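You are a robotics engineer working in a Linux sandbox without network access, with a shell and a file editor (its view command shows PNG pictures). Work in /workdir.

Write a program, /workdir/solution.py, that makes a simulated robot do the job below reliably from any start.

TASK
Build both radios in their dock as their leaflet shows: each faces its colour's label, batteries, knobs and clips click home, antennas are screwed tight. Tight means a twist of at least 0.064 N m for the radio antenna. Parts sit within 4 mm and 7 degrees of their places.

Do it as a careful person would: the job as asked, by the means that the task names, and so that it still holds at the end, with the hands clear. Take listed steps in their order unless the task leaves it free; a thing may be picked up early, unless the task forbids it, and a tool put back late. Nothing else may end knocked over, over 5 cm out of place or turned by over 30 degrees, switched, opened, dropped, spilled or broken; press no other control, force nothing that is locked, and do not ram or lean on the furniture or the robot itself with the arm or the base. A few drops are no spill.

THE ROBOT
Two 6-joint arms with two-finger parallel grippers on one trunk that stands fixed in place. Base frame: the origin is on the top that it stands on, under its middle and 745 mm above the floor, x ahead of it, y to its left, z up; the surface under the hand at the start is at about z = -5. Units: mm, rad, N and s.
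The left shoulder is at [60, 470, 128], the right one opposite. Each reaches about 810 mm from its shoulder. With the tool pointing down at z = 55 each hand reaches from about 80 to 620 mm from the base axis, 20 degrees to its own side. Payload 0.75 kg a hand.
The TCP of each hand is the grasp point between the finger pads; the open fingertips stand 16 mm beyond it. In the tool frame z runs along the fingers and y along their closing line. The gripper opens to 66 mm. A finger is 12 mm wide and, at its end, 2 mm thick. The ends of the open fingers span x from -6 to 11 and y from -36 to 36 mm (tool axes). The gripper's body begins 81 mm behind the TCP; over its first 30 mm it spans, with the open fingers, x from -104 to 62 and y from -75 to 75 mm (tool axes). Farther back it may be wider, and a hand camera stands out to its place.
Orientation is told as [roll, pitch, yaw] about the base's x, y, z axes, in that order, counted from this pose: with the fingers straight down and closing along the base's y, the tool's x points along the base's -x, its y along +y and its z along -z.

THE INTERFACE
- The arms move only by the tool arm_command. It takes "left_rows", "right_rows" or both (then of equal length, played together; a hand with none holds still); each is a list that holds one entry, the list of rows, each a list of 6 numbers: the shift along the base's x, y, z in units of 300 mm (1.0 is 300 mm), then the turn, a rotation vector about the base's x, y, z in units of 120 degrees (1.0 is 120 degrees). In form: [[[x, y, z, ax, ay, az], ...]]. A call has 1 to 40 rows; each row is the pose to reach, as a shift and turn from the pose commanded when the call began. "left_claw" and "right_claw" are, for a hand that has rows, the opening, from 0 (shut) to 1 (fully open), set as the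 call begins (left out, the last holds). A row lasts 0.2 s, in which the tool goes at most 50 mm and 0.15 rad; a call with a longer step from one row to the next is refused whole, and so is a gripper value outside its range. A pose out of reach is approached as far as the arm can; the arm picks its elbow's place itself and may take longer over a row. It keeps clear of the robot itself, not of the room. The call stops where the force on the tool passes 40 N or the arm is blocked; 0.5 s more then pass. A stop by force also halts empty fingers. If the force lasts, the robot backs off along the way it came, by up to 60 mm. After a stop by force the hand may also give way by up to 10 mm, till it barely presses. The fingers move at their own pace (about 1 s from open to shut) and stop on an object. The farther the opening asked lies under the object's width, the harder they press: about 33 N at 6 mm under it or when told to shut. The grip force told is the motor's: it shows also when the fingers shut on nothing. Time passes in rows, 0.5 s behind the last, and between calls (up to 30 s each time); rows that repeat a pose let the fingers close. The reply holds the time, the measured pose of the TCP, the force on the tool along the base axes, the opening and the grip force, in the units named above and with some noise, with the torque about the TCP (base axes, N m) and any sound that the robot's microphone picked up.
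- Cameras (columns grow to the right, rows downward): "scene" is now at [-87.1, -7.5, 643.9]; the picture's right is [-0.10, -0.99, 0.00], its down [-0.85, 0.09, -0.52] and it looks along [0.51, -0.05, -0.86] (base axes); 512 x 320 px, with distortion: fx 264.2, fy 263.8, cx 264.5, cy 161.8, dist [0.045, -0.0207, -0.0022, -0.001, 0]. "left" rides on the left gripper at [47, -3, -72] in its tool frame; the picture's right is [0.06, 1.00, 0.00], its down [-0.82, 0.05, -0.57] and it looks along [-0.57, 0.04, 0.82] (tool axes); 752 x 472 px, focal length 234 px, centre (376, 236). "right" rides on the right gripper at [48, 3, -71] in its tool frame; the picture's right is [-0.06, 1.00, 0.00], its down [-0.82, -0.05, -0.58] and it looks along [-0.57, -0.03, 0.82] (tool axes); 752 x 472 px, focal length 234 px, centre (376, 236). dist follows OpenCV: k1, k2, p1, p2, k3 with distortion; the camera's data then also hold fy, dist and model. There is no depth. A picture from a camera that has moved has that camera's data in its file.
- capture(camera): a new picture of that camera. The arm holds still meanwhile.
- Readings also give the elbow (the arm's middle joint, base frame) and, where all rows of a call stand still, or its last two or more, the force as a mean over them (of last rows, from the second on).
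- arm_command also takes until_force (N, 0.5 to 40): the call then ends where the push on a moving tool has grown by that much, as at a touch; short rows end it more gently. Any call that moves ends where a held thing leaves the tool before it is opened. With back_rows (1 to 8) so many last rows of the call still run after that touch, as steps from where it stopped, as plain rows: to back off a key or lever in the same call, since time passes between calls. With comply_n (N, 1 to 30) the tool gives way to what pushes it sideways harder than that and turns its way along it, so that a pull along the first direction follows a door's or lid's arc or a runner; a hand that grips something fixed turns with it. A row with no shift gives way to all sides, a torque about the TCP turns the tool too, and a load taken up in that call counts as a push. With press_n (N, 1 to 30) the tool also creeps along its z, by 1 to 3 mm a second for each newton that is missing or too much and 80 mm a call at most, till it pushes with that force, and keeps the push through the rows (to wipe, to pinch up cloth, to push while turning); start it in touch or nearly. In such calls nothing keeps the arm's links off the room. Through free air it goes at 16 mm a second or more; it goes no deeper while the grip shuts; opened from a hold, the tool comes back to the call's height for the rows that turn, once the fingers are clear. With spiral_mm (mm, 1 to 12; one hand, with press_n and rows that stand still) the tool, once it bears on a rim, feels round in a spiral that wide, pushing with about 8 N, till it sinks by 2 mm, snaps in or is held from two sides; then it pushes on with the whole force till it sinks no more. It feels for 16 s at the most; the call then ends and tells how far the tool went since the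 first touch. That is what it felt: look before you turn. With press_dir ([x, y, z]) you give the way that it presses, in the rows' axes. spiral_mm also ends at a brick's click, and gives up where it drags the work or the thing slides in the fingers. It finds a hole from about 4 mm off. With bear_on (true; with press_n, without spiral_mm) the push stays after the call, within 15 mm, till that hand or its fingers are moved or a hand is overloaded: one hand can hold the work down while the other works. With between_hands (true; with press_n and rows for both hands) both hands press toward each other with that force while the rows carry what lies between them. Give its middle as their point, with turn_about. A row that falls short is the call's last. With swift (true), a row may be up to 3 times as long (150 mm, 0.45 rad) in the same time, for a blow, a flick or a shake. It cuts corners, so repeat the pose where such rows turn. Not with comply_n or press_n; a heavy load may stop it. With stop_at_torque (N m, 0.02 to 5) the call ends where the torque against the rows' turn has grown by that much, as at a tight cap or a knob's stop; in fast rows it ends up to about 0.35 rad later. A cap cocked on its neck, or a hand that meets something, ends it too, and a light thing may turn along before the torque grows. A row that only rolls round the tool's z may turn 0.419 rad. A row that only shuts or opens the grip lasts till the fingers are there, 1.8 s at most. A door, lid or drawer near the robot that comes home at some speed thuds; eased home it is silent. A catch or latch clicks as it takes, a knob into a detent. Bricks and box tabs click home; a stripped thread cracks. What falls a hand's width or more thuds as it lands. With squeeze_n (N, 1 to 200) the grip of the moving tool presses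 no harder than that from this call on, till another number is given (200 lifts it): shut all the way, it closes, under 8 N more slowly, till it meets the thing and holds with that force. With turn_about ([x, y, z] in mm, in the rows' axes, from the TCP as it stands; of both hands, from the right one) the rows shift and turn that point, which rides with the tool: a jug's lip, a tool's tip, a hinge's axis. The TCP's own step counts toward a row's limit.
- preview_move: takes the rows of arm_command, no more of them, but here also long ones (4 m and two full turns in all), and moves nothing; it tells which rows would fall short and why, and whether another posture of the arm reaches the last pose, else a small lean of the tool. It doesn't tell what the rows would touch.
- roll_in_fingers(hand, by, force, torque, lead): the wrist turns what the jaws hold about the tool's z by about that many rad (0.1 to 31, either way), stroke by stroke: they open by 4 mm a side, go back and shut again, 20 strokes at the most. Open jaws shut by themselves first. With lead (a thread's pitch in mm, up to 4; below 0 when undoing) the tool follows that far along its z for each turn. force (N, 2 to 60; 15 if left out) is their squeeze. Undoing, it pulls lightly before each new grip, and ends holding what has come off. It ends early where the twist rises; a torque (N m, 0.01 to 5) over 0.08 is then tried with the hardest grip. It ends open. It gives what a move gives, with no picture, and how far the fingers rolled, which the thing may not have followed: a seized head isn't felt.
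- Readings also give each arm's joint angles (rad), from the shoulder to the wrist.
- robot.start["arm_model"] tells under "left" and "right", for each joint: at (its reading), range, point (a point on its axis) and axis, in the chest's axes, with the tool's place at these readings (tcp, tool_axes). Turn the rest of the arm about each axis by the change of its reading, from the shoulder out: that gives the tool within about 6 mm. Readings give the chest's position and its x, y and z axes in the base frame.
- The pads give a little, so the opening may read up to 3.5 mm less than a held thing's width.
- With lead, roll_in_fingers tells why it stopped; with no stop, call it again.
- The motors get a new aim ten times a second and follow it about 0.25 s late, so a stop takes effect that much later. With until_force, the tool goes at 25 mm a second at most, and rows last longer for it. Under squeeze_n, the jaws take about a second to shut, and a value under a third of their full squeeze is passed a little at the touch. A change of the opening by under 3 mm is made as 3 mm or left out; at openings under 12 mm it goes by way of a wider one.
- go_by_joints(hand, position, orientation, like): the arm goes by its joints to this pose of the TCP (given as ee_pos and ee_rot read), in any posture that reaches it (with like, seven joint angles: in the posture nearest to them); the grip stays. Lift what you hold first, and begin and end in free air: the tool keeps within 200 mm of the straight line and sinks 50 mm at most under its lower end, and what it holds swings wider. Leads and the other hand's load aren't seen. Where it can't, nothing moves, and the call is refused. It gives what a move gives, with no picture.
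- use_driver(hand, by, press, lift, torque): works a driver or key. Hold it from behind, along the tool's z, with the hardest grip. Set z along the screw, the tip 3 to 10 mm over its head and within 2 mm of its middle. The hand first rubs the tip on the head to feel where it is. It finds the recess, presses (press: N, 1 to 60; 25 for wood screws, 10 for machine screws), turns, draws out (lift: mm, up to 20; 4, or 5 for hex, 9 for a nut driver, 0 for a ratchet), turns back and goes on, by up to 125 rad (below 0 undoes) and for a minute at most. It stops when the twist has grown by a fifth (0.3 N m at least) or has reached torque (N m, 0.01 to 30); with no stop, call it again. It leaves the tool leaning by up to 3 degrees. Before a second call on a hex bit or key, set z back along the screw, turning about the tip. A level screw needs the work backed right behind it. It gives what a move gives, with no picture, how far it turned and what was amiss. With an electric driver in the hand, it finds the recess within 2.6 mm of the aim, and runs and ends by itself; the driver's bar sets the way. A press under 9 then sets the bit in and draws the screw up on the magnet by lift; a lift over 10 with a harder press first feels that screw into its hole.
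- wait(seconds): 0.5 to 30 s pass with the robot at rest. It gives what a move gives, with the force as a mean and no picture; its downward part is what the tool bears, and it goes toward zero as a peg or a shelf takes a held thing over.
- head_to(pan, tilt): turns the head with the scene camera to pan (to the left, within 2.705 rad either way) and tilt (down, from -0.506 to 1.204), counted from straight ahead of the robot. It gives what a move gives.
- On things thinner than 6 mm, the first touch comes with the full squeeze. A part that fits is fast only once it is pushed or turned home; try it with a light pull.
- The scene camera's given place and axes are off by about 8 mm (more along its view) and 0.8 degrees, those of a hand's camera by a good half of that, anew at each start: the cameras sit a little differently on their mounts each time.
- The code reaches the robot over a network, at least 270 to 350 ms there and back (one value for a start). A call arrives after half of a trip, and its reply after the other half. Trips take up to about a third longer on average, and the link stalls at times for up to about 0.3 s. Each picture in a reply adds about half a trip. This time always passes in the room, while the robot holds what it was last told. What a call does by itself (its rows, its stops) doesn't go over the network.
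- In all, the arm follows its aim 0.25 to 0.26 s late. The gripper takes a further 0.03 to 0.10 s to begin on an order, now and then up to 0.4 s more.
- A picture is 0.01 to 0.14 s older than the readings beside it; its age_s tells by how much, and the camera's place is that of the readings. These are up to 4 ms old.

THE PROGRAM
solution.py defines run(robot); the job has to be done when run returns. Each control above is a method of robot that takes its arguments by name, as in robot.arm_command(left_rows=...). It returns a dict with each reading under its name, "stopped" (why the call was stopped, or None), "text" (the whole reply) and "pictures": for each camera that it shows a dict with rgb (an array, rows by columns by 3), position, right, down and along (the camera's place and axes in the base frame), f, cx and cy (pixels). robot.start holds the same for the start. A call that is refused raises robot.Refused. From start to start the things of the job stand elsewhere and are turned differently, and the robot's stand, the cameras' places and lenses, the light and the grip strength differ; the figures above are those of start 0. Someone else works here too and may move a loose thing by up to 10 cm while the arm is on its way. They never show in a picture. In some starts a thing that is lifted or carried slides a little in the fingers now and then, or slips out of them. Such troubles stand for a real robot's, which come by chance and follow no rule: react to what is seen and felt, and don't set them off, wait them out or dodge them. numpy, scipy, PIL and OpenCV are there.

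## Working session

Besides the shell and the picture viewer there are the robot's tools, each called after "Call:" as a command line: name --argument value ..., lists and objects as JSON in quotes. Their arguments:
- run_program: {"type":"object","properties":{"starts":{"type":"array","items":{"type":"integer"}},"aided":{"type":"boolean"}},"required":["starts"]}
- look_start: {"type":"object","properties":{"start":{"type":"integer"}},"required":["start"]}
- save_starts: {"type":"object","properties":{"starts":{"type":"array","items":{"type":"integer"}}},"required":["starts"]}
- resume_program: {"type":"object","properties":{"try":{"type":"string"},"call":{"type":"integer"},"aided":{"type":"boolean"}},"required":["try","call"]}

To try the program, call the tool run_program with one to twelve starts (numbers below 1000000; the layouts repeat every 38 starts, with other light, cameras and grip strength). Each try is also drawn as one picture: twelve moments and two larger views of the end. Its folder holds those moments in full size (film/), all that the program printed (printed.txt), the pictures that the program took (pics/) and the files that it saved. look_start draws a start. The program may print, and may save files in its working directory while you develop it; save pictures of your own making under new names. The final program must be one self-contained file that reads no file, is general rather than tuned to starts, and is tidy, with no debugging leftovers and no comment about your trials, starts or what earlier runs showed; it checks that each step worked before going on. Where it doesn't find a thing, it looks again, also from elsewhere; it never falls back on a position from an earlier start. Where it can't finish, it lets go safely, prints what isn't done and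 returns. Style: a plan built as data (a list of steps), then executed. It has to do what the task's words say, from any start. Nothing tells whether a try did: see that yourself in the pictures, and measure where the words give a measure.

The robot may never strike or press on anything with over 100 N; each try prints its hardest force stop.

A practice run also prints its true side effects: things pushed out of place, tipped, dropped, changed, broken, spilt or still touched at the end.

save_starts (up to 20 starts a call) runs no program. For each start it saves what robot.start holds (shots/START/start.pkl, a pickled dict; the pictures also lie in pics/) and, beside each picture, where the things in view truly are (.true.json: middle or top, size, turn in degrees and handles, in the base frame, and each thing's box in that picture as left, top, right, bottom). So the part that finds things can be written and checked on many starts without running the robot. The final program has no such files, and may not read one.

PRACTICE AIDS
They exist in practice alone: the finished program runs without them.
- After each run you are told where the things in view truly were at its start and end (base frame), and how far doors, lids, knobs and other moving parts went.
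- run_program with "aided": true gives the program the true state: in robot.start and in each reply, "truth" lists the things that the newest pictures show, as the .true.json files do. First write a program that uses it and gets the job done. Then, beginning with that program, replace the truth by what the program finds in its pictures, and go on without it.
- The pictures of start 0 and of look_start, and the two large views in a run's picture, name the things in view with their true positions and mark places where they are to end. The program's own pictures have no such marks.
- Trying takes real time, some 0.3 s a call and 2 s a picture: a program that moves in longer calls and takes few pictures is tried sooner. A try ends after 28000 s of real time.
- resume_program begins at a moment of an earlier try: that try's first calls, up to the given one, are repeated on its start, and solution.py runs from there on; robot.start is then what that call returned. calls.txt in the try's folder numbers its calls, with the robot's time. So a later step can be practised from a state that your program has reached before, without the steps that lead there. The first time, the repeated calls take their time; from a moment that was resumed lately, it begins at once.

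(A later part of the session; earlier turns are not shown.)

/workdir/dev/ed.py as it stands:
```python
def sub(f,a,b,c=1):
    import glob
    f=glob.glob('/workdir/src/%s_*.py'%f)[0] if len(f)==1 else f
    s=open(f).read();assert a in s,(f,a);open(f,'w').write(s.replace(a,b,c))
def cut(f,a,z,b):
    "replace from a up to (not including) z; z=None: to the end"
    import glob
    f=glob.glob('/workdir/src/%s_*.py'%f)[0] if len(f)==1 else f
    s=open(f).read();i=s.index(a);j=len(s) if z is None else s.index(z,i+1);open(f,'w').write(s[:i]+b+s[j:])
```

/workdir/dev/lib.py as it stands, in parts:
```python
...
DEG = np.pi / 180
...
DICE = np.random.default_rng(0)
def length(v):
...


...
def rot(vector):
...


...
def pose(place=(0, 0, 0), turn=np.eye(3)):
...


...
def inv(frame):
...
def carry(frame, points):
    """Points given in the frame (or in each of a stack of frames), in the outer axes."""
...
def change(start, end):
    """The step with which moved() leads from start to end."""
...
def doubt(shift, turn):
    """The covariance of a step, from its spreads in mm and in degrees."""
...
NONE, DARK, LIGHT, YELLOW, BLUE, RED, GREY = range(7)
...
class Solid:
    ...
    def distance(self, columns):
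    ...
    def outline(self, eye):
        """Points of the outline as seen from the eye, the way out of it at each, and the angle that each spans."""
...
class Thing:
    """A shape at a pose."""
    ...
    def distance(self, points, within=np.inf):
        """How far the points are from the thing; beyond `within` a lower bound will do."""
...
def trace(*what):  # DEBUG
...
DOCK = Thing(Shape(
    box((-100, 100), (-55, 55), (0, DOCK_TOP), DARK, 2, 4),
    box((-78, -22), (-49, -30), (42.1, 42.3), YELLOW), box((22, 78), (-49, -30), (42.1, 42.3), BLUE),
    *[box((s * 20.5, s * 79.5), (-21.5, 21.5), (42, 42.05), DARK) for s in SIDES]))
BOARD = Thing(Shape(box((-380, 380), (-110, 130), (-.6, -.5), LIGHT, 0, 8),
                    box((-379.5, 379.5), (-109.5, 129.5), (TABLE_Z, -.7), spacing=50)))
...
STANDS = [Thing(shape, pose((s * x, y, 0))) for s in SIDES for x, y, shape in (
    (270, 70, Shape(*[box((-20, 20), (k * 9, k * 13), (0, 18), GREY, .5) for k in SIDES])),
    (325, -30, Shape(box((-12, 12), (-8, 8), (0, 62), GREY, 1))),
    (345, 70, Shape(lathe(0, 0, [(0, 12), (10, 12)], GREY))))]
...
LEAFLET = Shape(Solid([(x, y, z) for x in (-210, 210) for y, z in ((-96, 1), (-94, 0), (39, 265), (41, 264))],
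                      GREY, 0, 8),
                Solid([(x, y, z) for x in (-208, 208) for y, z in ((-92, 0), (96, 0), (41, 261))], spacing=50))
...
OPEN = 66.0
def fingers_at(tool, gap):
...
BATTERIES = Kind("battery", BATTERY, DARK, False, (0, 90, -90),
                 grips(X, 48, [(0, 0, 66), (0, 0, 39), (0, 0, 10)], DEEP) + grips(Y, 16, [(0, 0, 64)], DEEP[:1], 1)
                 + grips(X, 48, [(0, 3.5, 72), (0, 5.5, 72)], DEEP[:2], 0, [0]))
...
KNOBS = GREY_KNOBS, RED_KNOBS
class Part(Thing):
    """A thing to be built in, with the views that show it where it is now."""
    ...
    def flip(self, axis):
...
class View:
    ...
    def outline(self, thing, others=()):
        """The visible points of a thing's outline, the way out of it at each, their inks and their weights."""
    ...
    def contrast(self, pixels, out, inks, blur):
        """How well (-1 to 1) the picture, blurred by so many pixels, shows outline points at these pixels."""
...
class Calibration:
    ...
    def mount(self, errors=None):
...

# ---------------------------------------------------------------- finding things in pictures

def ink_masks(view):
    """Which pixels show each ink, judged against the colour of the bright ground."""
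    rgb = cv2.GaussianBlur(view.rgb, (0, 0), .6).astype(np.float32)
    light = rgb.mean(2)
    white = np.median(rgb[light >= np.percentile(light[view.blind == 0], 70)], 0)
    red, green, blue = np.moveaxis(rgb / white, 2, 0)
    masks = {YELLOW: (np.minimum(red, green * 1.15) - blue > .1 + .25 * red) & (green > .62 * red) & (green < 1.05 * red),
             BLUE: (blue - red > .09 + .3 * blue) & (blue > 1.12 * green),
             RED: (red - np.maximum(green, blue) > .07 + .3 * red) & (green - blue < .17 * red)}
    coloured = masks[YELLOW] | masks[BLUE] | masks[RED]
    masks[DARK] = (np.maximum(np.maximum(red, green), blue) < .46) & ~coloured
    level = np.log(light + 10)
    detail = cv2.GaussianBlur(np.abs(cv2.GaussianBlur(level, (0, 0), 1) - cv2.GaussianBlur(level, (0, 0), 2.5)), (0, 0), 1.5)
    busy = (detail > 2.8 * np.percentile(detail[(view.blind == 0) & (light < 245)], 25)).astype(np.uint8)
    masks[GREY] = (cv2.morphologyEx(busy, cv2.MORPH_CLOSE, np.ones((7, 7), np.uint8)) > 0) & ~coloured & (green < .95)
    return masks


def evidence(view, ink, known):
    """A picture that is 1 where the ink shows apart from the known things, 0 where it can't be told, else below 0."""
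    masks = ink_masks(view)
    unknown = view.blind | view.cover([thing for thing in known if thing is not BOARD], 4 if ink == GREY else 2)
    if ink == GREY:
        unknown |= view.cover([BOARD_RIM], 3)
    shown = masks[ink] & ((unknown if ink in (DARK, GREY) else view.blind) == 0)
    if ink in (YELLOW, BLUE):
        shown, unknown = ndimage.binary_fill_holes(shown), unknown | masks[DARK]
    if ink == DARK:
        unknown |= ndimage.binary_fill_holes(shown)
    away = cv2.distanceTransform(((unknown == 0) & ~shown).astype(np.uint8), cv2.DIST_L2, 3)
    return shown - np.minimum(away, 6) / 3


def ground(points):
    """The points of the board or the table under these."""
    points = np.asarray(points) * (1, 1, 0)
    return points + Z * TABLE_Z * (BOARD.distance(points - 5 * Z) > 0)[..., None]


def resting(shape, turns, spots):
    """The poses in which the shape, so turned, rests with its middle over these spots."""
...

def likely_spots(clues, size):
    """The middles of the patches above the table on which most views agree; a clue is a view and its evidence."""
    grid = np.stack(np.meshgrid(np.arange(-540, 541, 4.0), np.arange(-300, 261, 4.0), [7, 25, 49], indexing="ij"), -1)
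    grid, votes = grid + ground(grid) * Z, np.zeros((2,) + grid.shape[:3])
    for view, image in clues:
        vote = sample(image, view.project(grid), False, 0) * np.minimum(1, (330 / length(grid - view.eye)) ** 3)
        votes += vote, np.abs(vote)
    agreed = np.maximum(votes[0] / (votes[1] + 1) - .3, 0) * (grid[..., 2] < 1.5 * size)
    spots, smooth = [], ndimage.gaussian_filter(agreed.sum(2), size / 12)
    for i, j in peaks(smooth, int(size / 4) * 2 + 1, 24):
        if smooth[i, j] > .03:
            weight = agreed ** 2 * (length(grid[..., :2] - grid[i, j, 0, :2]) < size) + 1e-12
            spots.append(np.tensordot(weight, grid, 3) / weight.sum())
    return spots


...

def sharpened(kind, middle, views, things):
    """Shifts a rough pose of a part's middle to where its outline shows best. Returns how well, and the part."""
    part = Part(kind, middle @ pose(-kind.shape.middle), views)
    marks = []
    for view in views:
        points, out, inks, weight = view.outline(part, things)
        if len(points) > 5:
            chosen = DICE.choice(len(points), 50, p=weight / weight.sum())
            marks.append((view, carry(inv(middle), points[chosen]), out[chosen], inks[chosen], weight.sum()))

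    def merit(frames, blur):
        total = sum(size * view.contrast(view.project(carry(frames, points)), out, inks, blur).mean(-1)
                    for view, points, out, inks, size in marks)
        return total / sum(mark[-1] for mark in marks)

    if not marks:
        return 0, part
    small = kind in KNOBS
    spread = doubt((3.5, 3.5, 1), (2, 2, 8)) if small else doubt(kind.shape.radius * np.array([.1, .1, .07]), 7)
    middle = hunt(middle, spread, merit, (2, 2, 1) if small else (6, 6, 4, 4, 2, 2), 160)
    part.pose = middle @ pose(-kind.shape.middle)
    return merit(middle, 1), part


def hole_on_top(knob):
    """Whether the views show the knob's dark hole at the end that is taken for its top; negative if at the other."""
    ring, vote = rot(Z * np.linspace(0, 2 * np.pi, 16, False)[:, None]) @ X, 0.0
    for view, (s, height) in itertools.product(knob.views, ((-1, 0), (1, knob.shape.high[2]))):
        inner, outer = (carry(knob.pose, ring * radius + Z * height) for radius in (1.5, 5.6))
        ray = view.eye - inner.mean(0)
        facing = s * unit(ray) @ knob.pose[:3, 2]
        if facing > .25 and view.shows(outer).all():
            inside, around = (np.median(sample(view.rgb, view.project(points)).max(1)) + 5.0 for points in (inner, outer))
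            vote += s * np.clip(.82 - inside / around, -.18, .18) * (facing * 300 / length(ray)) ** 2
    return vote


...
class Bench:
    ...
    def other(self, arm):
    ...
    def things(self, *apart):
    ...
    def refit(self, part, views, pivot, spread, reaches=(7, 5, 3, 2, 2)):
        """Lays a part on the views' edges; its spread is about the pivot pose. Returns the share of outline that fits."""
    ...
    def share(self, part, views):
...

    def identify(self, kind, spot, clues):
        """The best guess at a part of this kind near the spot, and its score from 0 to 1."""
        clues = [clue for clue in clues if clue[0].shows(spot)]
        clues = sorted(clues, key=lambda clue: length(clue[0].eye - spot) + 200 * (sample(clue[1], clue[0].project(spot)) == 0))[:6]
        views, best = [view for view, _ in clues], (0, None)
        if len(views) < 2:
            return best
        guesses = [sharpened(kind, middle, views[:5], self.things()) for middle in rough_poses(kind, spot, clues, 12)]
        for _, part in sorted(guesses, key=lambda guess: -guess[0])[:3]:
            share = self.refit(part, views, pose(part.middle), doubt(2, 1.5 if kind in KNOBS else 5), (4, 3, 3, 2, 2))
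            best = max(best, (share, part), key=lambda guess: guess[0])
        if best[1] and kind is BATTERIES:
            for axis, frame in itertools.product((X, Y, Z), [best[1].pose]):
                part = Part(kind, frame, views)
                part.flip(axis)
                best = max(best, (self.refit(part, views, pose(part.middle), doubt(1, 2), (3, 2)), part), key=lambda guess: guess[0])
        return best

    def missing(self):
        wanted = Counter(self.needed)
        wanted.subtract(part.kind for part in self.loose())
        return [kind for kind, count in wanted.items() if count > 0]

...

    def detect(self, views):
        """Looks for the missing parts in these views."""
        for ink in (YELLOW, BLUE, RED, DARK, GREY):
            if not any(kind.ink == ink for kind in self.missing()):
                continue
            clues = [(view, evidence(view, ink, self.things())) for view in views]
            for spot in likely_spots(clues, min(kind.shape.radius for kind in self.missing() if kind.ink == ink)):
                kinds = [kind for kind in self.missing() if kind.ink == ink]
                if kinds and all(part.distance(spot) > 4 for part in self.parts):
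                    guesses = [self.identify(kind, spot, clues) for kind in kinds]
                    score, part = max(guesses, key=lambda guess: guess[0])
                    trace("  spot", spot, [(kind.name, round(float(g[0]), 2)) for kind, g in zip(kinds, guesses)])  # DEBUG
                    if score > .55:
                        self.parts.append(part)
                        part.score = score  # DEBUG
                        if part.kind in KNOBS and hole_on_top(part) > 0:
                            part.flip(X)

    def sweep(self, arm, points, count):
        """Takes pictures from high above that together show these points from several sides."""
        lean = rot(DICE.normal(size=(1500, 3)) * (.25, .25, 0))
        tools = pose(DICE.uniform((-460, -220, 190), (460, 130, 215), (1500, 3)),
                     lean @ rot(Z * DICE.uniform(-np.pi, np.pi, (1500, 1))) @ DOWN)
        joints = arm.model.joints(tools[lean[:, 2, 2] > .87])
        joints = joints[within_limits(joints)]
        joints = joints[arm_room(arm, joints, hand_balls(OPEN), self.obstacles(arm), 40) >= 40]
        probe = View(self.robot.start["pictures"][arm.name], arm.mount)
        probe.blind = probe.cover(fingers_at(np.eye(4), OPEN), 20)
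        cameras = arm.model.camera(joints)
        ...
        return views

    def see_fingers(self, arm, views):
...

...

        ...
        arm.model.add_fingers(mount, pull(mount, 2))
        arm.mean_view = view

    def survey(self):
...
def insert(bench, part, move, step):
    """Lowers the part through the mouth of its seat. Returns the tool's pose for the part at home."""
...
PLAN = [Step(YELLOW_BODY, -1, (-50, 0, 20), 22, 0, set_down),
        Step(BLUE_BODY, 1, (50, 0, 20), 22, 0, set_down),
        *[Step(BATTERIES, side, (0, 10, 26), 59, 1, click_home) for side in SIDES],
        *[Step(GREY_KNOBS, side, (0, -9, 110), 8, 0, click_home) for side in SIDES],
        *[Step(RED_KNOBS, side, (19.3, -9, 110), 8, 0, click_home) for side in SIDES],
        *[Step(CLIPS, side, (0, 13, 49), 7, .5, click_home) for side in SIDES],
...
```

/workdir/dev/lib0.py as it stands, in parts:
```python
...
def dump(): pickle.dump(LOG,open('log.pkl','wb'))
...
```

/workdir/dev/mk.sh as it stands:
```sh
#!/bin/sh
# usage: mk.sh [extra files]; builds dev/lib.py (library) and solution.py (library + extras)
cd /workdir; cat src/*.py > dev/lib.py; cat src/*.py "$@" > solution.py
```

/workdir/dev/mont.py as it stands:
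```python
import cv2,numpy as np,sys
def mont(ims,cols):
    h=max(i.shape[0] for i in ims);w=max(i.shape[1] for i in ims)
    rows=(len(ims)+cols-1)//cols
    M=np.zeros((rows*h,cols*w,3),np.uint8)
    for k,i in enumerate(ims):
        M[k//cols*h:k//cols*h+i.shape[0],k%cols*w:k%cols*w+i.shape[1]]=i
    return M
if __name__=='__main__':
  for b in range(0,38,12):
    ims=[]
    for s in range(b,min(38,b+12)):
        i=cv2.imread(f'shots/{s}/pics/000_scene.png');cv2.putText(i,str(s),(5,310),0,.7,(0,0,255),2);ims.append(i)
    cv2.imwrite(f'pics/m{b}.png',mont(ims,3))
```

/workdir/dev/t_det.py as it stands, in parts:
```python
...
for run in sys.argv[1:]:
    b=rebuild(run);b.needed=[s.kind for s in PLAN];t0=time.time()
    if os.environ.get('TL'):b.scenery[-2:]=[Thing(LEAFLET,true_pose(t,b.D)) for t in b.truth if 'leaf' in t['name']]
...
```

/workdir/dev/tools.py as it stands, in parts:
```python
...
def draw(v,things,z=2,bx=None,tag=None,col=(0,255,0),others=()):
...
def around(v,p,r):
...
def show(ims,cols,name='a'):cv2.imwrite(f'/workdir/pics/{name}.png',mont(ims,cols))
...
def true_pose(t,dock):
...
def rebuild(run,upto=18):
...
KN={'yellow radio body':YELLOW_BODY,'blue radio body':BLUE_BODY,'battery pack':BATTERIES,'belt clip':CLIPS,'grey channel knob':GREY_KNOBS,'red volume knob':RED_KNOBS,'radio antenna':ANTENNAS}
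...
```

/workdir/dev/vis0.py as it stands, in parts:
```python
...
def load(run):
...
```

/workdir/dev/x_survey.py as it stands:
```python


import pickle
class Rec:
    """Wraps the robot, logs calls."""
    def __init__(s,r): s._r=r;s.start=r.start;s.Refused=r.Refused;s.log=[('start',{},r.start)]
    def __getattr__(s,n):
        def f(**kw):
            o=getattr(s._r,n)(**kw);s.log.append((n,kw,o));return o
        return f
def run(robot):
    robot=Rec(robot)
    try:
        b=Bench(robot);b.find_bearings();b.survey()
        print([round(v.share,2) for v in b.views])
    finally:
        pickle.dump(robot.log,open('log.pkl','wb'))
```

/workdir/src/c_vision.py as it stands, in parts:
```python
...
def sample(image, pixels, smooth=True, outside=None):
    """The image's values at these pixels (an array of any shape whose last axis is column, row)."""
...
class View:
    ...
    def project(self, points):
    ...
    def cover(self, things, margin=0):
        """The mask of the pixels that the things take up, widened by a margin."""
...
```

View /workdir/start0/pics/000_scene.png

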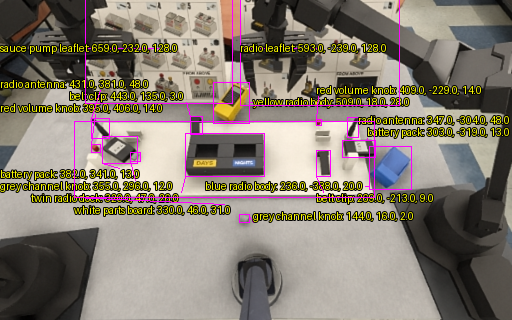

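```bash
cd /workdir && sh dev/mk.sh dev/x_survey.py && cd dev && cat >> tools.py <<'EOF'
def _named(robot):
    d={k:v for k,v in lib.__dict__.items() if isinstance(v,(Shape,Thing,Kind))};d.update({'STAND%d'%i:t for i,t in enumerate(STANDS)});return d
def cached(run):
    import os
    f='/tmp/bench_%s.pkl'%run
    if not os.path.exists(f):
        b=rebuild(run);ids={id(v):k for k,v in _named(0).items()};b.robot.next=None
        for v in b.views:v.blurred={}
        class P(pickle.Pickler):
            def persistent_id(s,o):return ids.get(id(o))
        with open(f,'wb') as h:P(h).dump(b)
    class U(pickle.Unpickler):
        def persistent_load(s,k):return _named(0)[k]
    return U(open(f,'rb')).load()
RUNS=['012_start0','012_start5','021_start4']+['024_start%d'%s for s in (3,7,13,14,15,17,20,26,34,37)]
EOF
sed -i 's/b=rebuild(run)/b=cached(run)/' t_det.py; export OMP_NUM_THREADS=1; (TL=1 python t_det.py 012_start0 012_start5 021_start4 024_start3 024_start7 024_start13 024_start14 > /tmp/a1 2>&1 &  TL=1 python t_det.py 024_start15 024_start17 024_start20 024_start26 024_start34 024_start37 > /tmp/a2 2>&1; wait); cat /tmp/a1 /tmp/a2
```

```text
start0 bl 0.80 !e1 a10|re 0.96 h0.43|re 0.94 h0.51|ba 0.98|cl 0.97|ba 0.62 !e71 a176|gr 0.58 h0.52 !e205 a90|gr 0.71 h0.03 !e331 a78 MISSING yellow body clip antenna 19s
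start5 ye 0.82|bl 0.56 !e305 a122|re 0.96 h0.01|re 0.92 h0.88|cl 0.97|cl 0.93|ba 0.89 !e1 a179|an 0.78|gr 0.61 h0.04 !e287 a58|gr 0.88 h0.02 MISSING battery antenna 13s
start4 ye 0.75|bl 0.79|re 0.94 h0.60|re 0.90 h0.52|an 0.88|an 0.85|gr 0.57 h0.40 !e152 a88|gr 0.65 h0.04 !e13 a6 MISSING battery clip 13s
start3 ye 0.74|bl 0.84|re 0.98 h0.81|re 0.90 h1.09|ba 0.96 !e1 a164|cl 0.64 !e180 a87|ba 0.70 !e364 a175|an 0.84|cl 0.64 !e163 a163|gr 0.55 h0.49 !e104 a84|gr 0.56 h0.82 !e125 a90 MISSING antenna 19s
start7 ye 0.61 !e11 a8|bl 0.69|re 0.95 h0.02|re 0.84 h0.75|ba 0.98 !e1 a180|ba 0.96|cl 0.91|an 0.87|an 0.90|gr 0.57 h0.02 !e4 a38|gr 0.58 h0.42 !e42 a37 MISSING clip 16s
start13 ye 0.81|bl 0.77|re 0.94 h0.01|re 0.90 h0.43|cl 0.60 !e216 a86|ba 0.99|cl 0.92|an 0.60 !e314 a53|an 0.85|gr 0.73 h0.24|gr 0.83 h0.03 MISSING battery 24s
start14 ye 0.75|bl 0.85 !e1 a94|re 0.97 h0.89 !e1 a6|re 0.97 h0.63|cl 0.55 !e2 a13|cl 0.61 !e143 a98|ba 0.99 !e1 a180|ba 0.76 !e193 a179|an 0.78 !e226 a90|an 0.60 !e226 a83|gr 0.58 h0.04 !e117 a39|gr 0.59 h0.01 !e7 a51  16s
start15 ye 0.66|bl 0.59 !e383 a93|re 0.96 h0.73|re 0.99 h0.76|ba 0.86|ba 0.76 !e429 a171|an 0.84|an 0.84|gr 0.86 h0.00|gr 0.59 h0.06 !e138 a34 MISSING clip 18s
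start17 ye 0.86|re 0.97 h0.66|re 0.96 h0.74|cl 0.89|ba 0.96|an 0.89|an 0.89|gr 0.64 h0.03 !e74 a68|gr 0.99 h0.03 MISSING blue body battery clip 15s
start20 re 0.76 h0.97 !e1 a7|re 0.98 h0.72|cl 0.92|an 0.78|gr 0.62 h0.01 !e440 a39|gr 0.94 h0.03 !e1 a81 MISSING yellow body blue body battery clip antenna 22s
start26 ye 0.69|bl 0.85|re 0.92 h0.11|re 0.94 h0.71|cl 0.81|cl 0.63 !e113 a107|ba 0.96|ba 0.73 !e416 a180|an 0.86|gr 0.79 h0.03|gr 0.55 h0.27 !e406 a54 MISSING antenna 18s
start34 ye 0.88|bl 0.87|re 0.96 h0.07|re 0.77 h0.07|ba 0.96|ba 0.95 !e1 a13|an 0.77 !e3 a1|an 0.81 !e116 a89|gr 0.58 h0.03 !e200 a35|gr 0.61 h0.02 !e196 a22 MISSING clip 14s
start37 ye 0.89|re 0.95 h0.50 !e2 a6|re 0.82 h0.66|cl 0.84|cl 0.87 !e2 a10|ba 0.97|ba 0.61 !e146 a177|an 0.88|gr 0.60 h0.46 !e80 a87|gr 0.56 h0.16 !e6 a20 MISSING blue body antenna 17s
```

```bash
cd /workdir/dev && cat > t_v.py <<'EOF'
from tools import *
b=cached(sys.argv[1]);idx=[int(a) for a in sys.argv[2:]] or range(18)
ims=[]
for i in idx:
    v=b.views[i];im=cv2.resize(v.rgb[...,::-1],None,fx=.66 if len(idx)>4 else 1,fy=.66 if len(idx)>4 else 1,interpolation=cv2.INTER_AREA);cv2.putText(im,'%d %.2f'%(i,v.share),(3,14),0,.5,(0,0,255),1);ims.append(im)
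show(ims,3 if len(idx)>4 else 2)
for t in b.truth:
    if t['name'] in KN or 'leaf' in t['name']:print(t['name'][:9],carry(inv(b.D),t['centre']).round(),t['tilt'],end='; ')
EOF
python t_v.py 024_start20 0 1 2 3 4 5 6 7 8
```

```text
yellow ra [137. 183.  53.] 40; blue radi [-44. 111.  59.] 0; battery p [-187.   -1.    8.] 90; grey chan [142. -79.   8.] 90; red volum [-224.   57.    9.] 0; belt clip [-298.  -92.    1.] 66; radio ant [-345.   70.   43.] 0; battery p [75. 88.  8.] 90; grey chan [376. -51.   8.] 90; red volum [-41. -87.   9.] 0; belt clip [303.  32.   4.] 72; radio ant [345.  70.  43.] 0; sauce pum [-225.  313.  123.] 0; radio lea [218. 288. 123.] 0; 
```

View /workdir/pics/a.png

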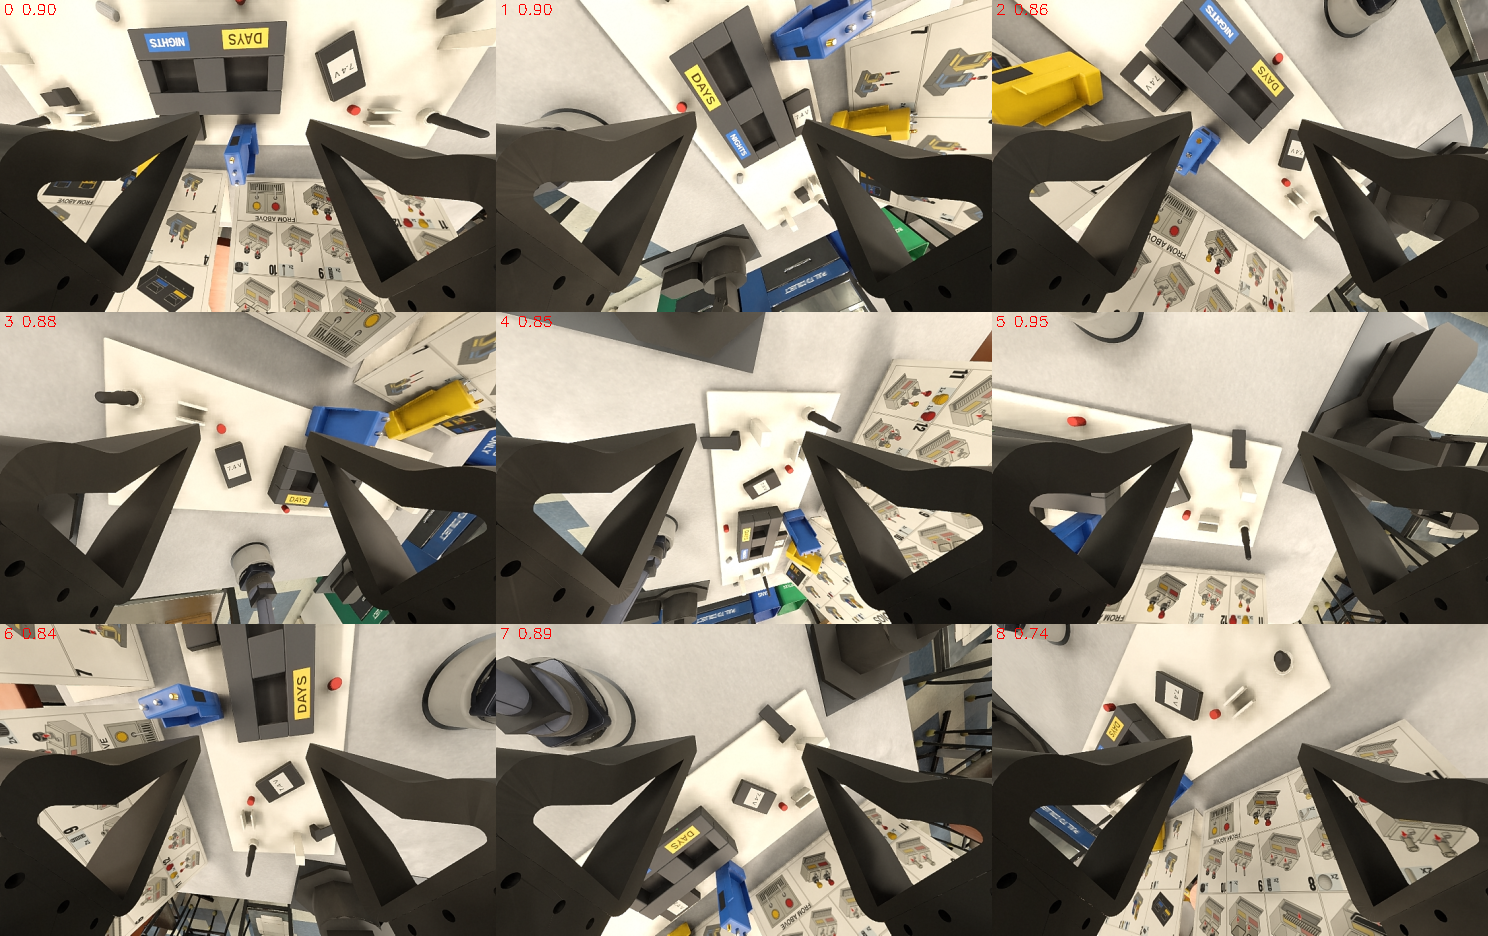

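```bash
cd /workdir/dev && cat > t_m.py <<'EOF'
from tools import *
b=cached(sys.argv[1]);idx=[int(a) for a in sys.argv[2:]] or range(18)
ims=[]
COL={DARK:(0,255,0),YELLOW:(0,255,255),BLUE:(255,128,0),RED:(0,0,255)}
for i in idx:
    v=b.views[i];m=ink_masks(v);im=v.rgb[...,::-1]//2+40
    for k,c in COL.items():im[m[k]&(v.blind==0)]=c
    im=cv2.resize(im,None,fx=.66 if len(idx)>4 else 1,fy=.66 if len(idx)>4 else 1,interpolation=cv2.INTER_AREA);cv2.putText(im,'%d %.2f'%(i,v.share),(3,14),0,.5,(0,0,255),1);ims.append(im)
show(ims,3 if len(idx)>4 else 2)
EOF
python t_m.py 024_start20 0 1 2 3 4 5;  V=1 TL=1 python t_det.py 024_start20
```

```text
146 189 20 ye 0.25; -51 -41 25 ye 0.16; 324 211 15 ye 0.45; -195 239 25 ye 0.25; -60 257 39 ye 0.45; -42 113 26 bl 0.80; -42 -88 7 re 0.77; -224 58 7 re 0.98; 53 76 12 ba 0.28 cl 0.34 an 0.46; 293 32 11 ba 0.00 cl 0.92 an 0.23; -301 -85 12 ba 0.31 cl 0.42 an 0.27; -181 -28 10 ba 0.00 cl 0.46 an 0.42; -41 70 19 ba 0.56 cl 0.60 an 0.39; 119 184 12 ba 0.35 an 0.43; -346 71 41 ba 0.00 an 0.84; 392 -166 16 ba 0.00 an 0.00; 540 -112 39 ba 0.00 an 0.00; -292 -127 6 gr 0.61; -348 -121 6 gr 0.46; 142 -80 7 gr 0.94; start20 bl 0.80|re 0.77 h0.94|re 0.98 h0.72|cl 0.92|cl 0.60 !e320 a145|an 0.84|gr 0.61 h0.01 !e440 a41|gr 0.94 h0.02 !e1 a82 MISSING yellow body battery antenna 22s
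```

View /workdir/pics/a.png

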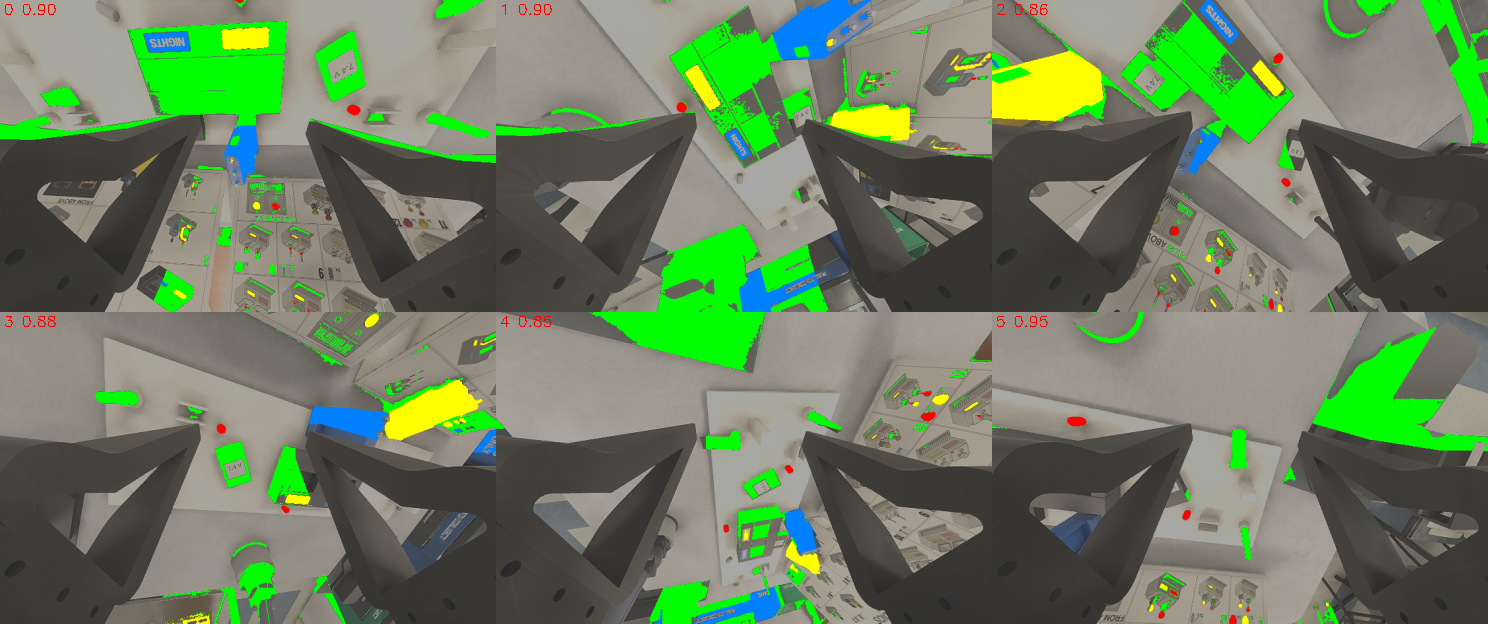

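```bash
cd /workdir/dev && cat > t_o.py <<'EOF'
from tools import *
ims=[]
for run in sys.argv[1:]:
    b=cached(run)
    g=np.stack(np.meshgrid(np.arange(-520,521,1.4),np.arange(230,-270,-1.4),[8.0]),-1)[:,:,0];g=g+ground(g)*Z
    acc=np.zeros(g.shape);W=np.zeros(g.shape[:2])
    for v in b.views:
        tool=v.pose@inv(v.arm.model.mount());v.blind=v.cover(fingers_at(tool,OPEN),5)
        bl=v.blind|v.cover([DOCK],1)
        px=v.project(g);w=(sample(bl,px,False,1)==0)*(280/length(g-v.eye))**6
        rgb=v.rgb.astype(np.float32);light=rgb.mean(2);white=np.median(rgb[light>=np.percentile(light[v.blind==0],70)],0)
        acc+=w[...,None]*sample(rgb/white,px);W+=w
    im=np.clip(acc/(W[...,None]+1e-9)*220,0,255).astype(np.uint8)[...,::-1].copy()
    for t in b.truth:
        if 'grey' in t['name']:
            c=carry(inv(b.D),t['centre']);cv2.circle(im,(int((c[0]+520)/1.4),int((230-c[1])/1.4)),20,(0,0,255),1)
    ims.append(im)
show(ims,2)
EOF
python t_o.py 012_start0 012_start5 021_start4 024_start3 024_start7 024_start34
```

```text
(no output)
```

View /workdir/pics/a.png

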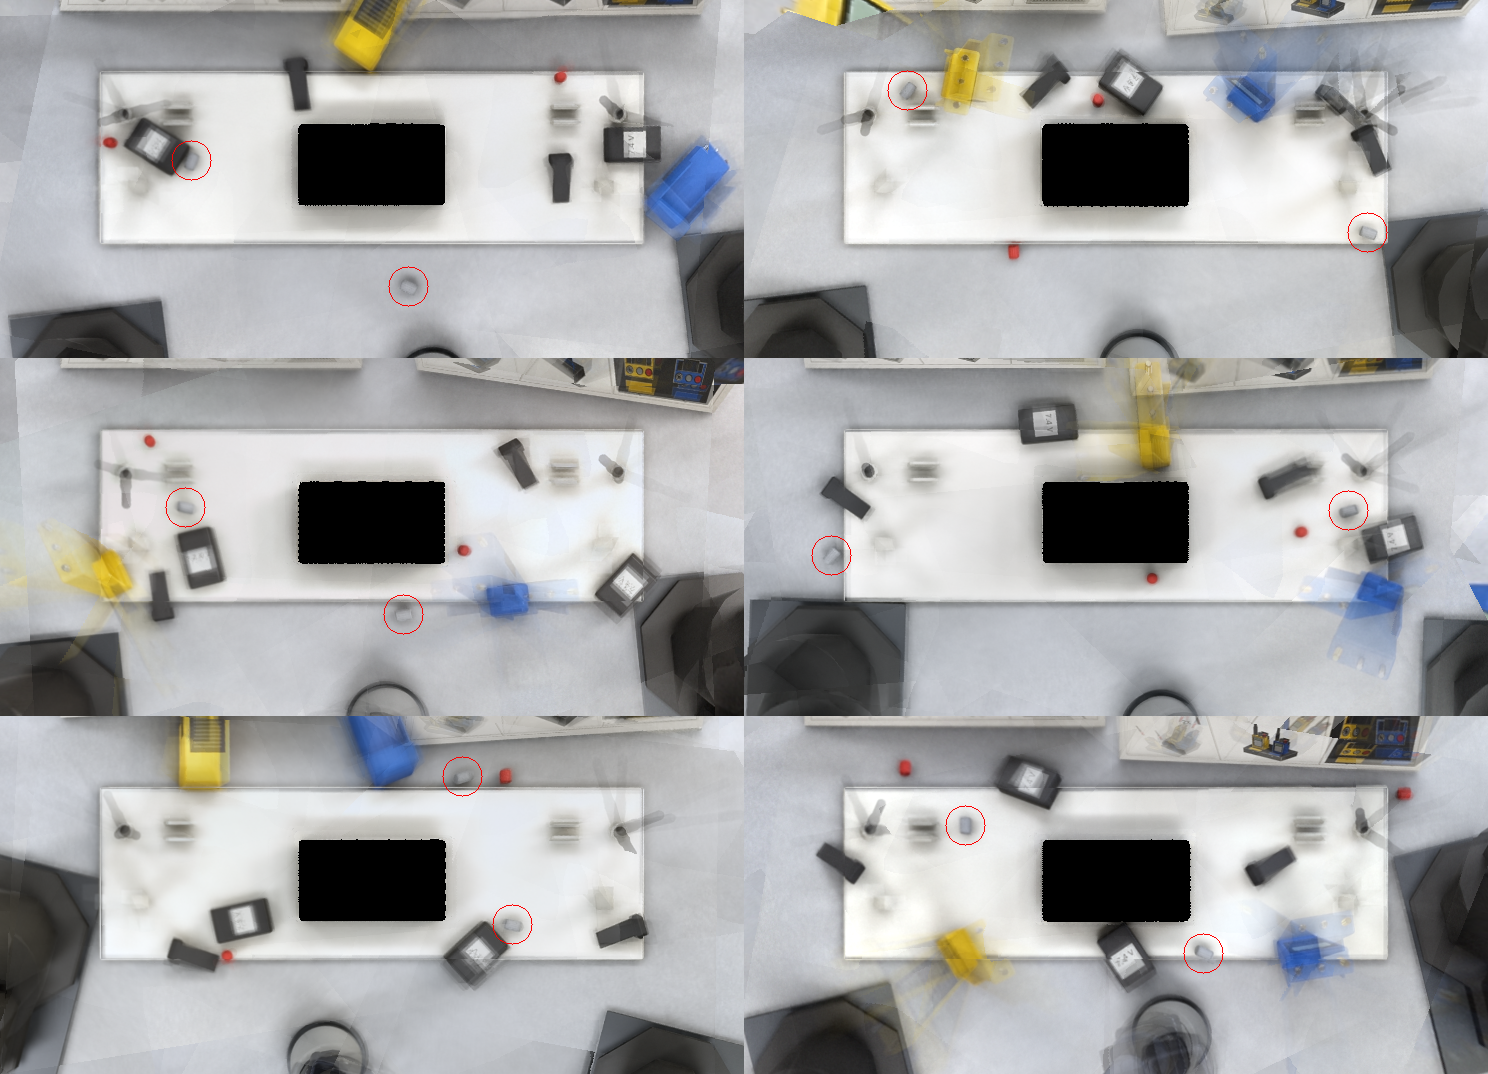

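```bash
cd /workdir/dev && cat > /tmp/e1.py <<'EOF'
import sys;sys.path.insert(0,'/workdir/dev')
from ed import *
cut('f','def ink_masks','def ground','''def ink_masks(view):
    """Which pixels show each ink, judged against the colour of the bright ground."""
    rgb = cv2.GaussianBlur(view.rgb, (0, 0), .6).astype(np.float32)
    light = rgb.mean(2)
    white = np.median(rgb[light >= np.percentile(light[view.blind == 0], 70)], 0)
    red, green, blue = np.moveaxis(rgb / white, 2, 0)
    masks = {YELLOW: (np.minimum(red, green * 1.15) - blue > .1 + .25 * red) & (green > .62 * red) & (green < 1.05 * red),
             BLUE: (blue - red > .09 + .3 * blue) & (blue > 1.12 * green),
             RED: (red - np.maximum(green, blue) > .07 + .3 * red) & (green - blue < .17 * red)}
    masks[DARK] = (np.maximum(np.maximum(red, green), blue) < .5) & ~(masks[YELLOW] | masks[BLUE] | masks[RED])
    return masks


def evidence(view, ink, known):
    """A picture that is 1 where the ink shows apart from the known things, 0 where it can't be told, else below 0."""
    masks = ink_masks(view)
    shown = masks[ink] & (view.blind == 0)
    unknown = view.blind | view.cover([thing for thing in known if thing is not BOARD and thing.shape is not LEAFLET], 2)
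    if ink == DARK:
        unknown |= view.cover([thing for thing in known if thing.shape is LEAFLET], 2) & shown
        shown &= unknown == 0
    elif ink != RED:
        unknown |= masks[DARK] & (cv2.dilate(shown.astype(np.uint8), np.ones((25, 25), np.uint8)) > 0)
    holes, _ = ndimage.label(~shown & (unknown == 0))
    small = np.bincount(holes.ravel()) < 2500
    unknown |= small[holes]
    shown |= small[holes] & ndimage.binary_fill_holes(shown)
    away = cv2.distanceTransform(((unknown == 0) & ~shown).astype(np.uint8), cv2.DIST_L2, 3)
    return shown - np.minimum(away, 6) / 3


''')
cut('f','def likely_spots','def sharpened','''def lattice(low, high, spacing):
    return np.stack(np.meshgrid(*[np.arange(a, b, spacing, np.float32) for a, b in zip(low, high)], indexing="ij"), -1)


def agreement(clues, points):
    """How well the views agree (1 at best) that these points lie in the ink; a clue is a view and its evidence."""
    votes = np.zeros((2,) + points.shape[:-1], np.float32)
    for view, image in clues:
        vote = sample(image, view.project(points), True, 0)
        weight = np.minimum(1, (330 / length(points - view.eye)) ** 3)
        votes += weight * vote, weight * (vote != 0)
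    return votes[0] / (votes[1] + .5)


def inked_patches(clues, least):
    """Groups of points just above the ground that lie in the ink, the largest first."""
    points = ground(lattice(*SEARCHED, 3)) + 7 * Z
    filled = np.max([agreement(clues, points + Z * height) for height in (0, 9)], 0) > .3
    labels, _ = ndimage.label(ndimage.binary_dilation(filled))
    sizes = np.bincount(labels[filled])
    return [points[filled & (labels == k)] for k in np.argsort(-sizes)[:12] if 9 * sizes[k] >= least]


def tilts_of(kind):
    """Turns, in degrees, by which a part may lie, and how unlikely each is."""
    if kind.round:
        return [(X * 0, 0), (X * 90, 0), (X * 60, .1)] + ([] if kind in KNOBS else [(X * 105, .1), (X * 30, .1)])
    return ([(X * tilt, 0) for tilt in {*kind.rests, 0, 180}] + [(Y * 90, 0), (Y * -90, 0)]
            + [(axis * tilt, .05) for axis in (X, Y) for tilt in range(-165, 180, 30)])


def rough_poses(kind, patch, clues, count):
    """Poses of a part's middle, resting on the patch, in which the part lies best within its ink."""
    shape, found = kind.shape, []
    low, high = patch.min(0) - shape.radius * np.array([1.6, 1.6, 0]) - 20 * Z, patch.max(0) + 1.8 * shape.radius
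    spacing = max(shape.radius / 16, np.prod(high - low) ** (1 / 3) / 60)
    volume = np.pad(agreement(clues, lattice(low, high, spacing)), 1, constant_values=-2)
    points = shape.middle + .95 * (DICE.permutation(shape.points)[:80] - shape.middle)
    for (tilt, penalty), heading in itertools.product(tilts_of(kind), range(0, 360, 15)):
        if kind.round and heading >= (1 if tilt[0] == 0 else 180 if kind in KNOBS and tilt[0] == 90 else 360):
            continue
        turn, spots = rot(Z * heading * DEG) @ rot(tilt * DEG), DICE.choice(patch, 60)
        placed = carry(resting(shape, turn, np.zeros(3)), points)
        for scatter in (.3, .12, .04):
            spots = spots + DICE.normal(size=(60, 3)) * (1, 1, 0) * scatter * shape.radius
            cells = np.clip(((spots[:, None] - 7 * Z + placed - low) / spacing + 1.5).astype(int), 0, np.array(volume.shape) - 1)
            merits = volume[cells[..., 0], cells[..., 1], cells[..., 2]].mean(1)
            spots = spots[merits.argmax()]
        found.append((merits.max() - penalty, resting(shape, turn, spots - 7 * Z) @ pose(shape.middle)))
    found.sort(key=lambda one: -one[0])
    chosen = []
    for merit, frame in found:
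        if merit > max(0, found[0][0] - .5) and len(chosen) < count:
            if all(length(change(frame, other)[3:]) > 25 * DEG for other in chosen):
                chosen.append(frame)
    return chosen


''')
sub('f','# ---------------------------------------------------------------- finding things in pictures\n','# ---------------------------------------------------------------- finding things in pictures\n\nSEARCHED = (-560, -320, 0), (560, 290, 1)\n\n')
cut('g','    def identify','    def missing','''    def identify(self, kind, guesses, views):
        """The part that these rough poses of its middle lead to, and how clearly the views show it (0 to 1)."""
        best = 0, None
        guesses = [sharpened(kind, middle, views[:5], self.things()) for middle in guesses]
        for _, part in sorted(guesses, key=lambda guess: -guess[0])[:3]:
            self.refit(part, views, pose(part.middle), doubt(2, 1.5 if kind in KNOBS else 5), (4, 3, 3, 2, 2))
            best = max(best, (clearness(part, views, self.things()), part), key=lambda guess: guess[0])
        if best[1] and kind is BATTERIES:
            for axis, frame in itertools.product((X, Y, Z), [best[1].pose]):
                part = Part(kind, frame, views)
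                part.flip(axis)
                self.refit(part, views, pose(part.middle), doubt(1, 2), (3, 2))
                best = max(best, (clearness(part, views, self.things()), part), key=lambda guess: guess[0])
        return best

''')
cut('g','    def detect','    def sweep','''    def detect(self, views):
        """Looks for the missing parts in these views."""
        for ink in (YELLOW, BLUE, RED, DARK):
            if not any(kind.ink == ink for kind in self.missing()):
                continue
            clues, guesses = [(view, evidence(view, ink, self.things())) for view in views], []
            kinds = [kind for kind in self.missing() if kind.ink == ink]
            for patch in inked_patches(clues, 400 if ink in (YELLOW, BLUE) else 60):
                spot = patch.mean(0)
                near = sorted(clues, key=lambda clue: -np.mean(sample(clue[1], clue[0].project(patch + 10 * Z), True, 0) != 0) / length(clue[0].eye - spot) ** 2)[:8]
                for kind in kinds:
                    score, part = self.identify(kind, rough_poses(kind, patch, near, 8), [view for view, _ in near[:6]])
                    if part:
                        guesses.append((score, part))
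                        part.score = score, self.share(part, part.views), agreement(near, carry(part.pose, part.shape.middle + .85 * (part.shape.points - part.shape.middle))).mean()  # DEBUG
                        trace("  guess", part)  # DEBUG
            for score, part in sorted(guesses, key=lambda guess: -guess[0]):
                if score > .4 and part.kind in self.missing() and all(other.distance(part.middle) > 3 and part.distance(other.middle) > 3 for other in self.parts):
                    self.parts.append(part)
                    if part.kind in KNOBS and hole_on_top(part) > 0:
                        part.flip(X)

''')
sub('f','def hole_on_top','''def clearness(part, views, things):
    """The mean contrast along the part's outline."""
    total = np.zeros(2)
    for view in views:
        points, out, inks, weight = view.outline(part, things)
        if len(points):
            total += weight @ view.contrast(view.project(points), out, inks, 1.5), weight.sum()
    return total[0] / (total[1] + 5)


def hole_on_top''')
sub('g','''        arm.mean_view = view
''','''        blind = view.cover(fingers, 4)
        for view in views:
            view.blind = blind
''')
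EOF
python /tmp/e1.py; cd ..; sh dev/mk.sh dev/x_survey.py; cd dev; rm /tmp/bench_*; cat > t_det.py <<'EOF'
from tools import *
import os
def judge(p):
    T=[t for t in b.truth if KN.get(t['name']) is p.kind];t=min(T,key=lambda t:length(carry(inv(b.D),t['centre'])-p.middle));P=true_pose(t,b.D)
    e=length(carry(inv(b.D),t['centre'])-p.middle);a=np.degrees(np.arccos(abs(P[:3,2]@p.pose[:3,2])*.99999)) if p.kind.round else length(change(P,p.pose)[3:])/DEG
    return '%s %s'%(p.kind.name[:2],'/'.join('%d'%(100*s) for s in np.atleast_1d(p.score)))+(' !e%.0f a%.0f'%(e,a) if e>2.5 or a>7 else '')
G=[]
lib.trace=lambda *a:G.append(a[1]) if a[0]=='  guess' else 0
for run in RUNS[int(sys.argv[1])::2] if len(sys.argv[1])==1 else sys.argv[1:]:
    b=cached(run);b.needed=[s.kind for s in PLAN];t0=time.time();G.clear()
    if os.environ.get('TL'):b.scenery[-2:]=[Thing(LEAFLET,true_pose(t,b.D)) for t in b.truth if 'leaf' in t['name']]
    b.detect(b.views)
    rest=sorted([p for p in G if p not in b.parts],key=lambda p:-np.atleast_1d(p.score)[0])[:int(os.environ.get('N',2))]
    print(run[9:],'|'.join(judge(p) for p in b.parts),'MISSING'*bool(b.missing()),*[k.name[:2] for k in b.missing()],'REJ','|'.join(judge(p) for p in rest),'%ds'%(time.time()-t0),flush=True)
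    pickle.dump([(p.kind.name,p.pose,[b.views.index(v) for v in p.views]) for p in b.parts],open('/tmp/parts_%s.pkl'%run,'wb'))
EOF
cat > both.sh <<'EOF'
#!/bin/sh
cd /workdir; cat src/*.py > dev/lib.py; cd dev; export OMP_NUM_THREADS=1; (python $1 0 > /tmp/a1 2>&1 & python $1 1 > /tmp/a2 2>&1; wait); cat /tmp/a1 /tmp/a2
EOF
TL=1 sh both.sh t_det.py
```

```text
0 ye 76/79/68 !e1 a152|bl 61/79/85 !e1 a10|re 72/98/78|re 69/98/71|cl 87/94/87|ba 87/98/86|an 86/88/56|ba 85/98/44|cl 77/78/78 !e10 a179|an 52/90/15 !e256 a83 MISSING gr REJ ba 86/95/88|ba 85/98/83 41s
4 ye 58/73/87|bl 58/79/80|re 68/91/59|re 65/96/66|ba 87/93/70 !e0 a178|ba 86/97/31|an 84/89/58|cl 83/94/61|an 81/89/51|cl 66/69/71 !e4 a10 MISSING gr REJ an 46/41/41 !e176 a80|cl 45/43/72 !e214 a142 27s
7 ye 70/83/40 !e3 a178|bl 55/66/82|re 77/93/77|re 74/84/71|ba 89/97/84|ba 89/95/86|an 86/83/60|cl 80/91/79|cl 75/93/80 MISSING gr an REJ cl 60/58/82 !e82 a147|an 47/49/73 !e269 a87 38s
14 ye 63/75/86|bl 71/84/84 !e1 a95|re 74/98/72|re 74/98/83|ba 90/99/80|an 87/88/59|ba 86/98/64 !e1 a9|cl 76/91/88|cl 75/91/86|an 47/47/58 !e241 a88 MISSING gr REJ an 86/87/59|cl 65/54/90 !e7 a177 39s
17 ye 66/81/80 !e3 a0|bl 62/76/50 !e2 a169|re 72/99/80|re 68/96/65|an 87/91/50|ba 84/98/55|ba 84/98/42|cl 82/91/73|cl 77/86/87|an 71/81/11 !e206 a86 MISSING gr REJ an 84/91/36|ba 78/82/0 !e295 a178 33s
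26 ye 52/67/84|bl 60/84/74|re 75/93/79|re 71/93/56|an 85/87/58|ba 80/96/69|cl 70/75/83|cl 69/89/69|ba 61/83/67 MISSING gr an REJ an 82/84/49|bl 59/82/72 39s
37 ye 72/88/83|bl 66/89/86|re 68/98/69|re 64/89/52|ba 88/99/82|ba 87/97/72|an 85/87/51|cl 67/82/86|cl 66/65/62 !e11 a177|an 56/47/6 !e207 a90 MISSING gr REJ ye 67/83/81|cl 59/66/11 !e236 a176 33s
5 ye 65/80/85|bl 68/89/86|re 79/96/78|re 73/92/85|an 85/82/58|cl 83/94/74|an 82/84/58|cl 81/92/75|ba 81/90/75|ba 73/94/65 MISSING gr REJ ba 71/91/66|an 71/82/24 !e283 a89 31s
3 ye 56/72/86|bl 59/83/80|re 71/89/72|re 66/97/68|an 85/84/56 !e3 a0|ba 80/97/62 !e2 a16|ba 76/84/20 !e362 a175|cl 75/85/66|an 61/61/28 !e203 a81|cl 48/53/47 !e181 a84 MISSING gr REJ ba 75/98/24|cl 54/45/29 !e164 a178 34s
13 ye 65/81/90|bl 57/78/88 !e3 a0|re 75/98/79 !e3 a1|re 72/99/75 !e1 a7|ba 90/99/92|an 84/87/54|cl 80/89/71|cl 78/93/89|ba 68/85/63 MISSING gr an REJ cl 57/53/91 !e225 a83|an 54/50/67 !e310 a89 29s
15 ye 64/68/90|bl 43/48/79 !e6 a179|re 74/92/81|re 74/98/79|an 87/83/63|an 86/87/45|cl 86/97/88|ba 74/84/92|ba 69/85/89 MISSING gr cl REJ ba 52/60/0 !e154 a176|cl 52/48/10 !e191 a125 38s
20 ye 65/78/88 !e2 a56|bl 67/80/64|re 70/97/80|re 68/71/82|ba 93/99/71|an 88/91/59|cl 88/98/78|an 84/79/62|cl 79/92/87|ba 73/92/70 MISSING gr REJ an 62/74/2 !e290 a89|cl 57/73/7 !e248 a162 37s
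34 ye 72/88/86|bl 60/84/72|re 75/92/78|re 63/87/42|an 85/93/57|ba 84/96/83|an 83/84/52|cl 80/93/80|ba 76/73/0 !e428 a171|cl 75/91/88 MISSING gr REJ an 76/90/6 !e257 a88|ba 75/95/91 !e1 a13 36s
```

```bash
cd /workdir/dev && cat > t_p.py <<'EOF'
from tools import *
ims=[];KK={k.name:k for k in KN.values()}
for a in sys.argv[1:]:
    s,i=a.split(':');run=[r for r in RUNS if r.endswith('start'+s)][0];b=cached(run)
    n,P,vs=pickle.load(open('/tmp/parts_%s.pkl'%run,'rb'))[int(i)];p=Part(KK[n],P)
    for k in vs[:3]:
        v=b.views[k];r=int(p.shape.radius*1.25*v.f/((p.middle-v.eye)@v.pose[:3,2]));ims.append(cv2.resize(draw(v,[p],120/r,around(v,p.middle,r),a),(240,240)))
show(ims,6)
EOF
python t_p.py 0:0 0:8 4:4 4:9 7:0 14:1 17:1 15:1 20:0 37:8
```

```text
(no output)
```

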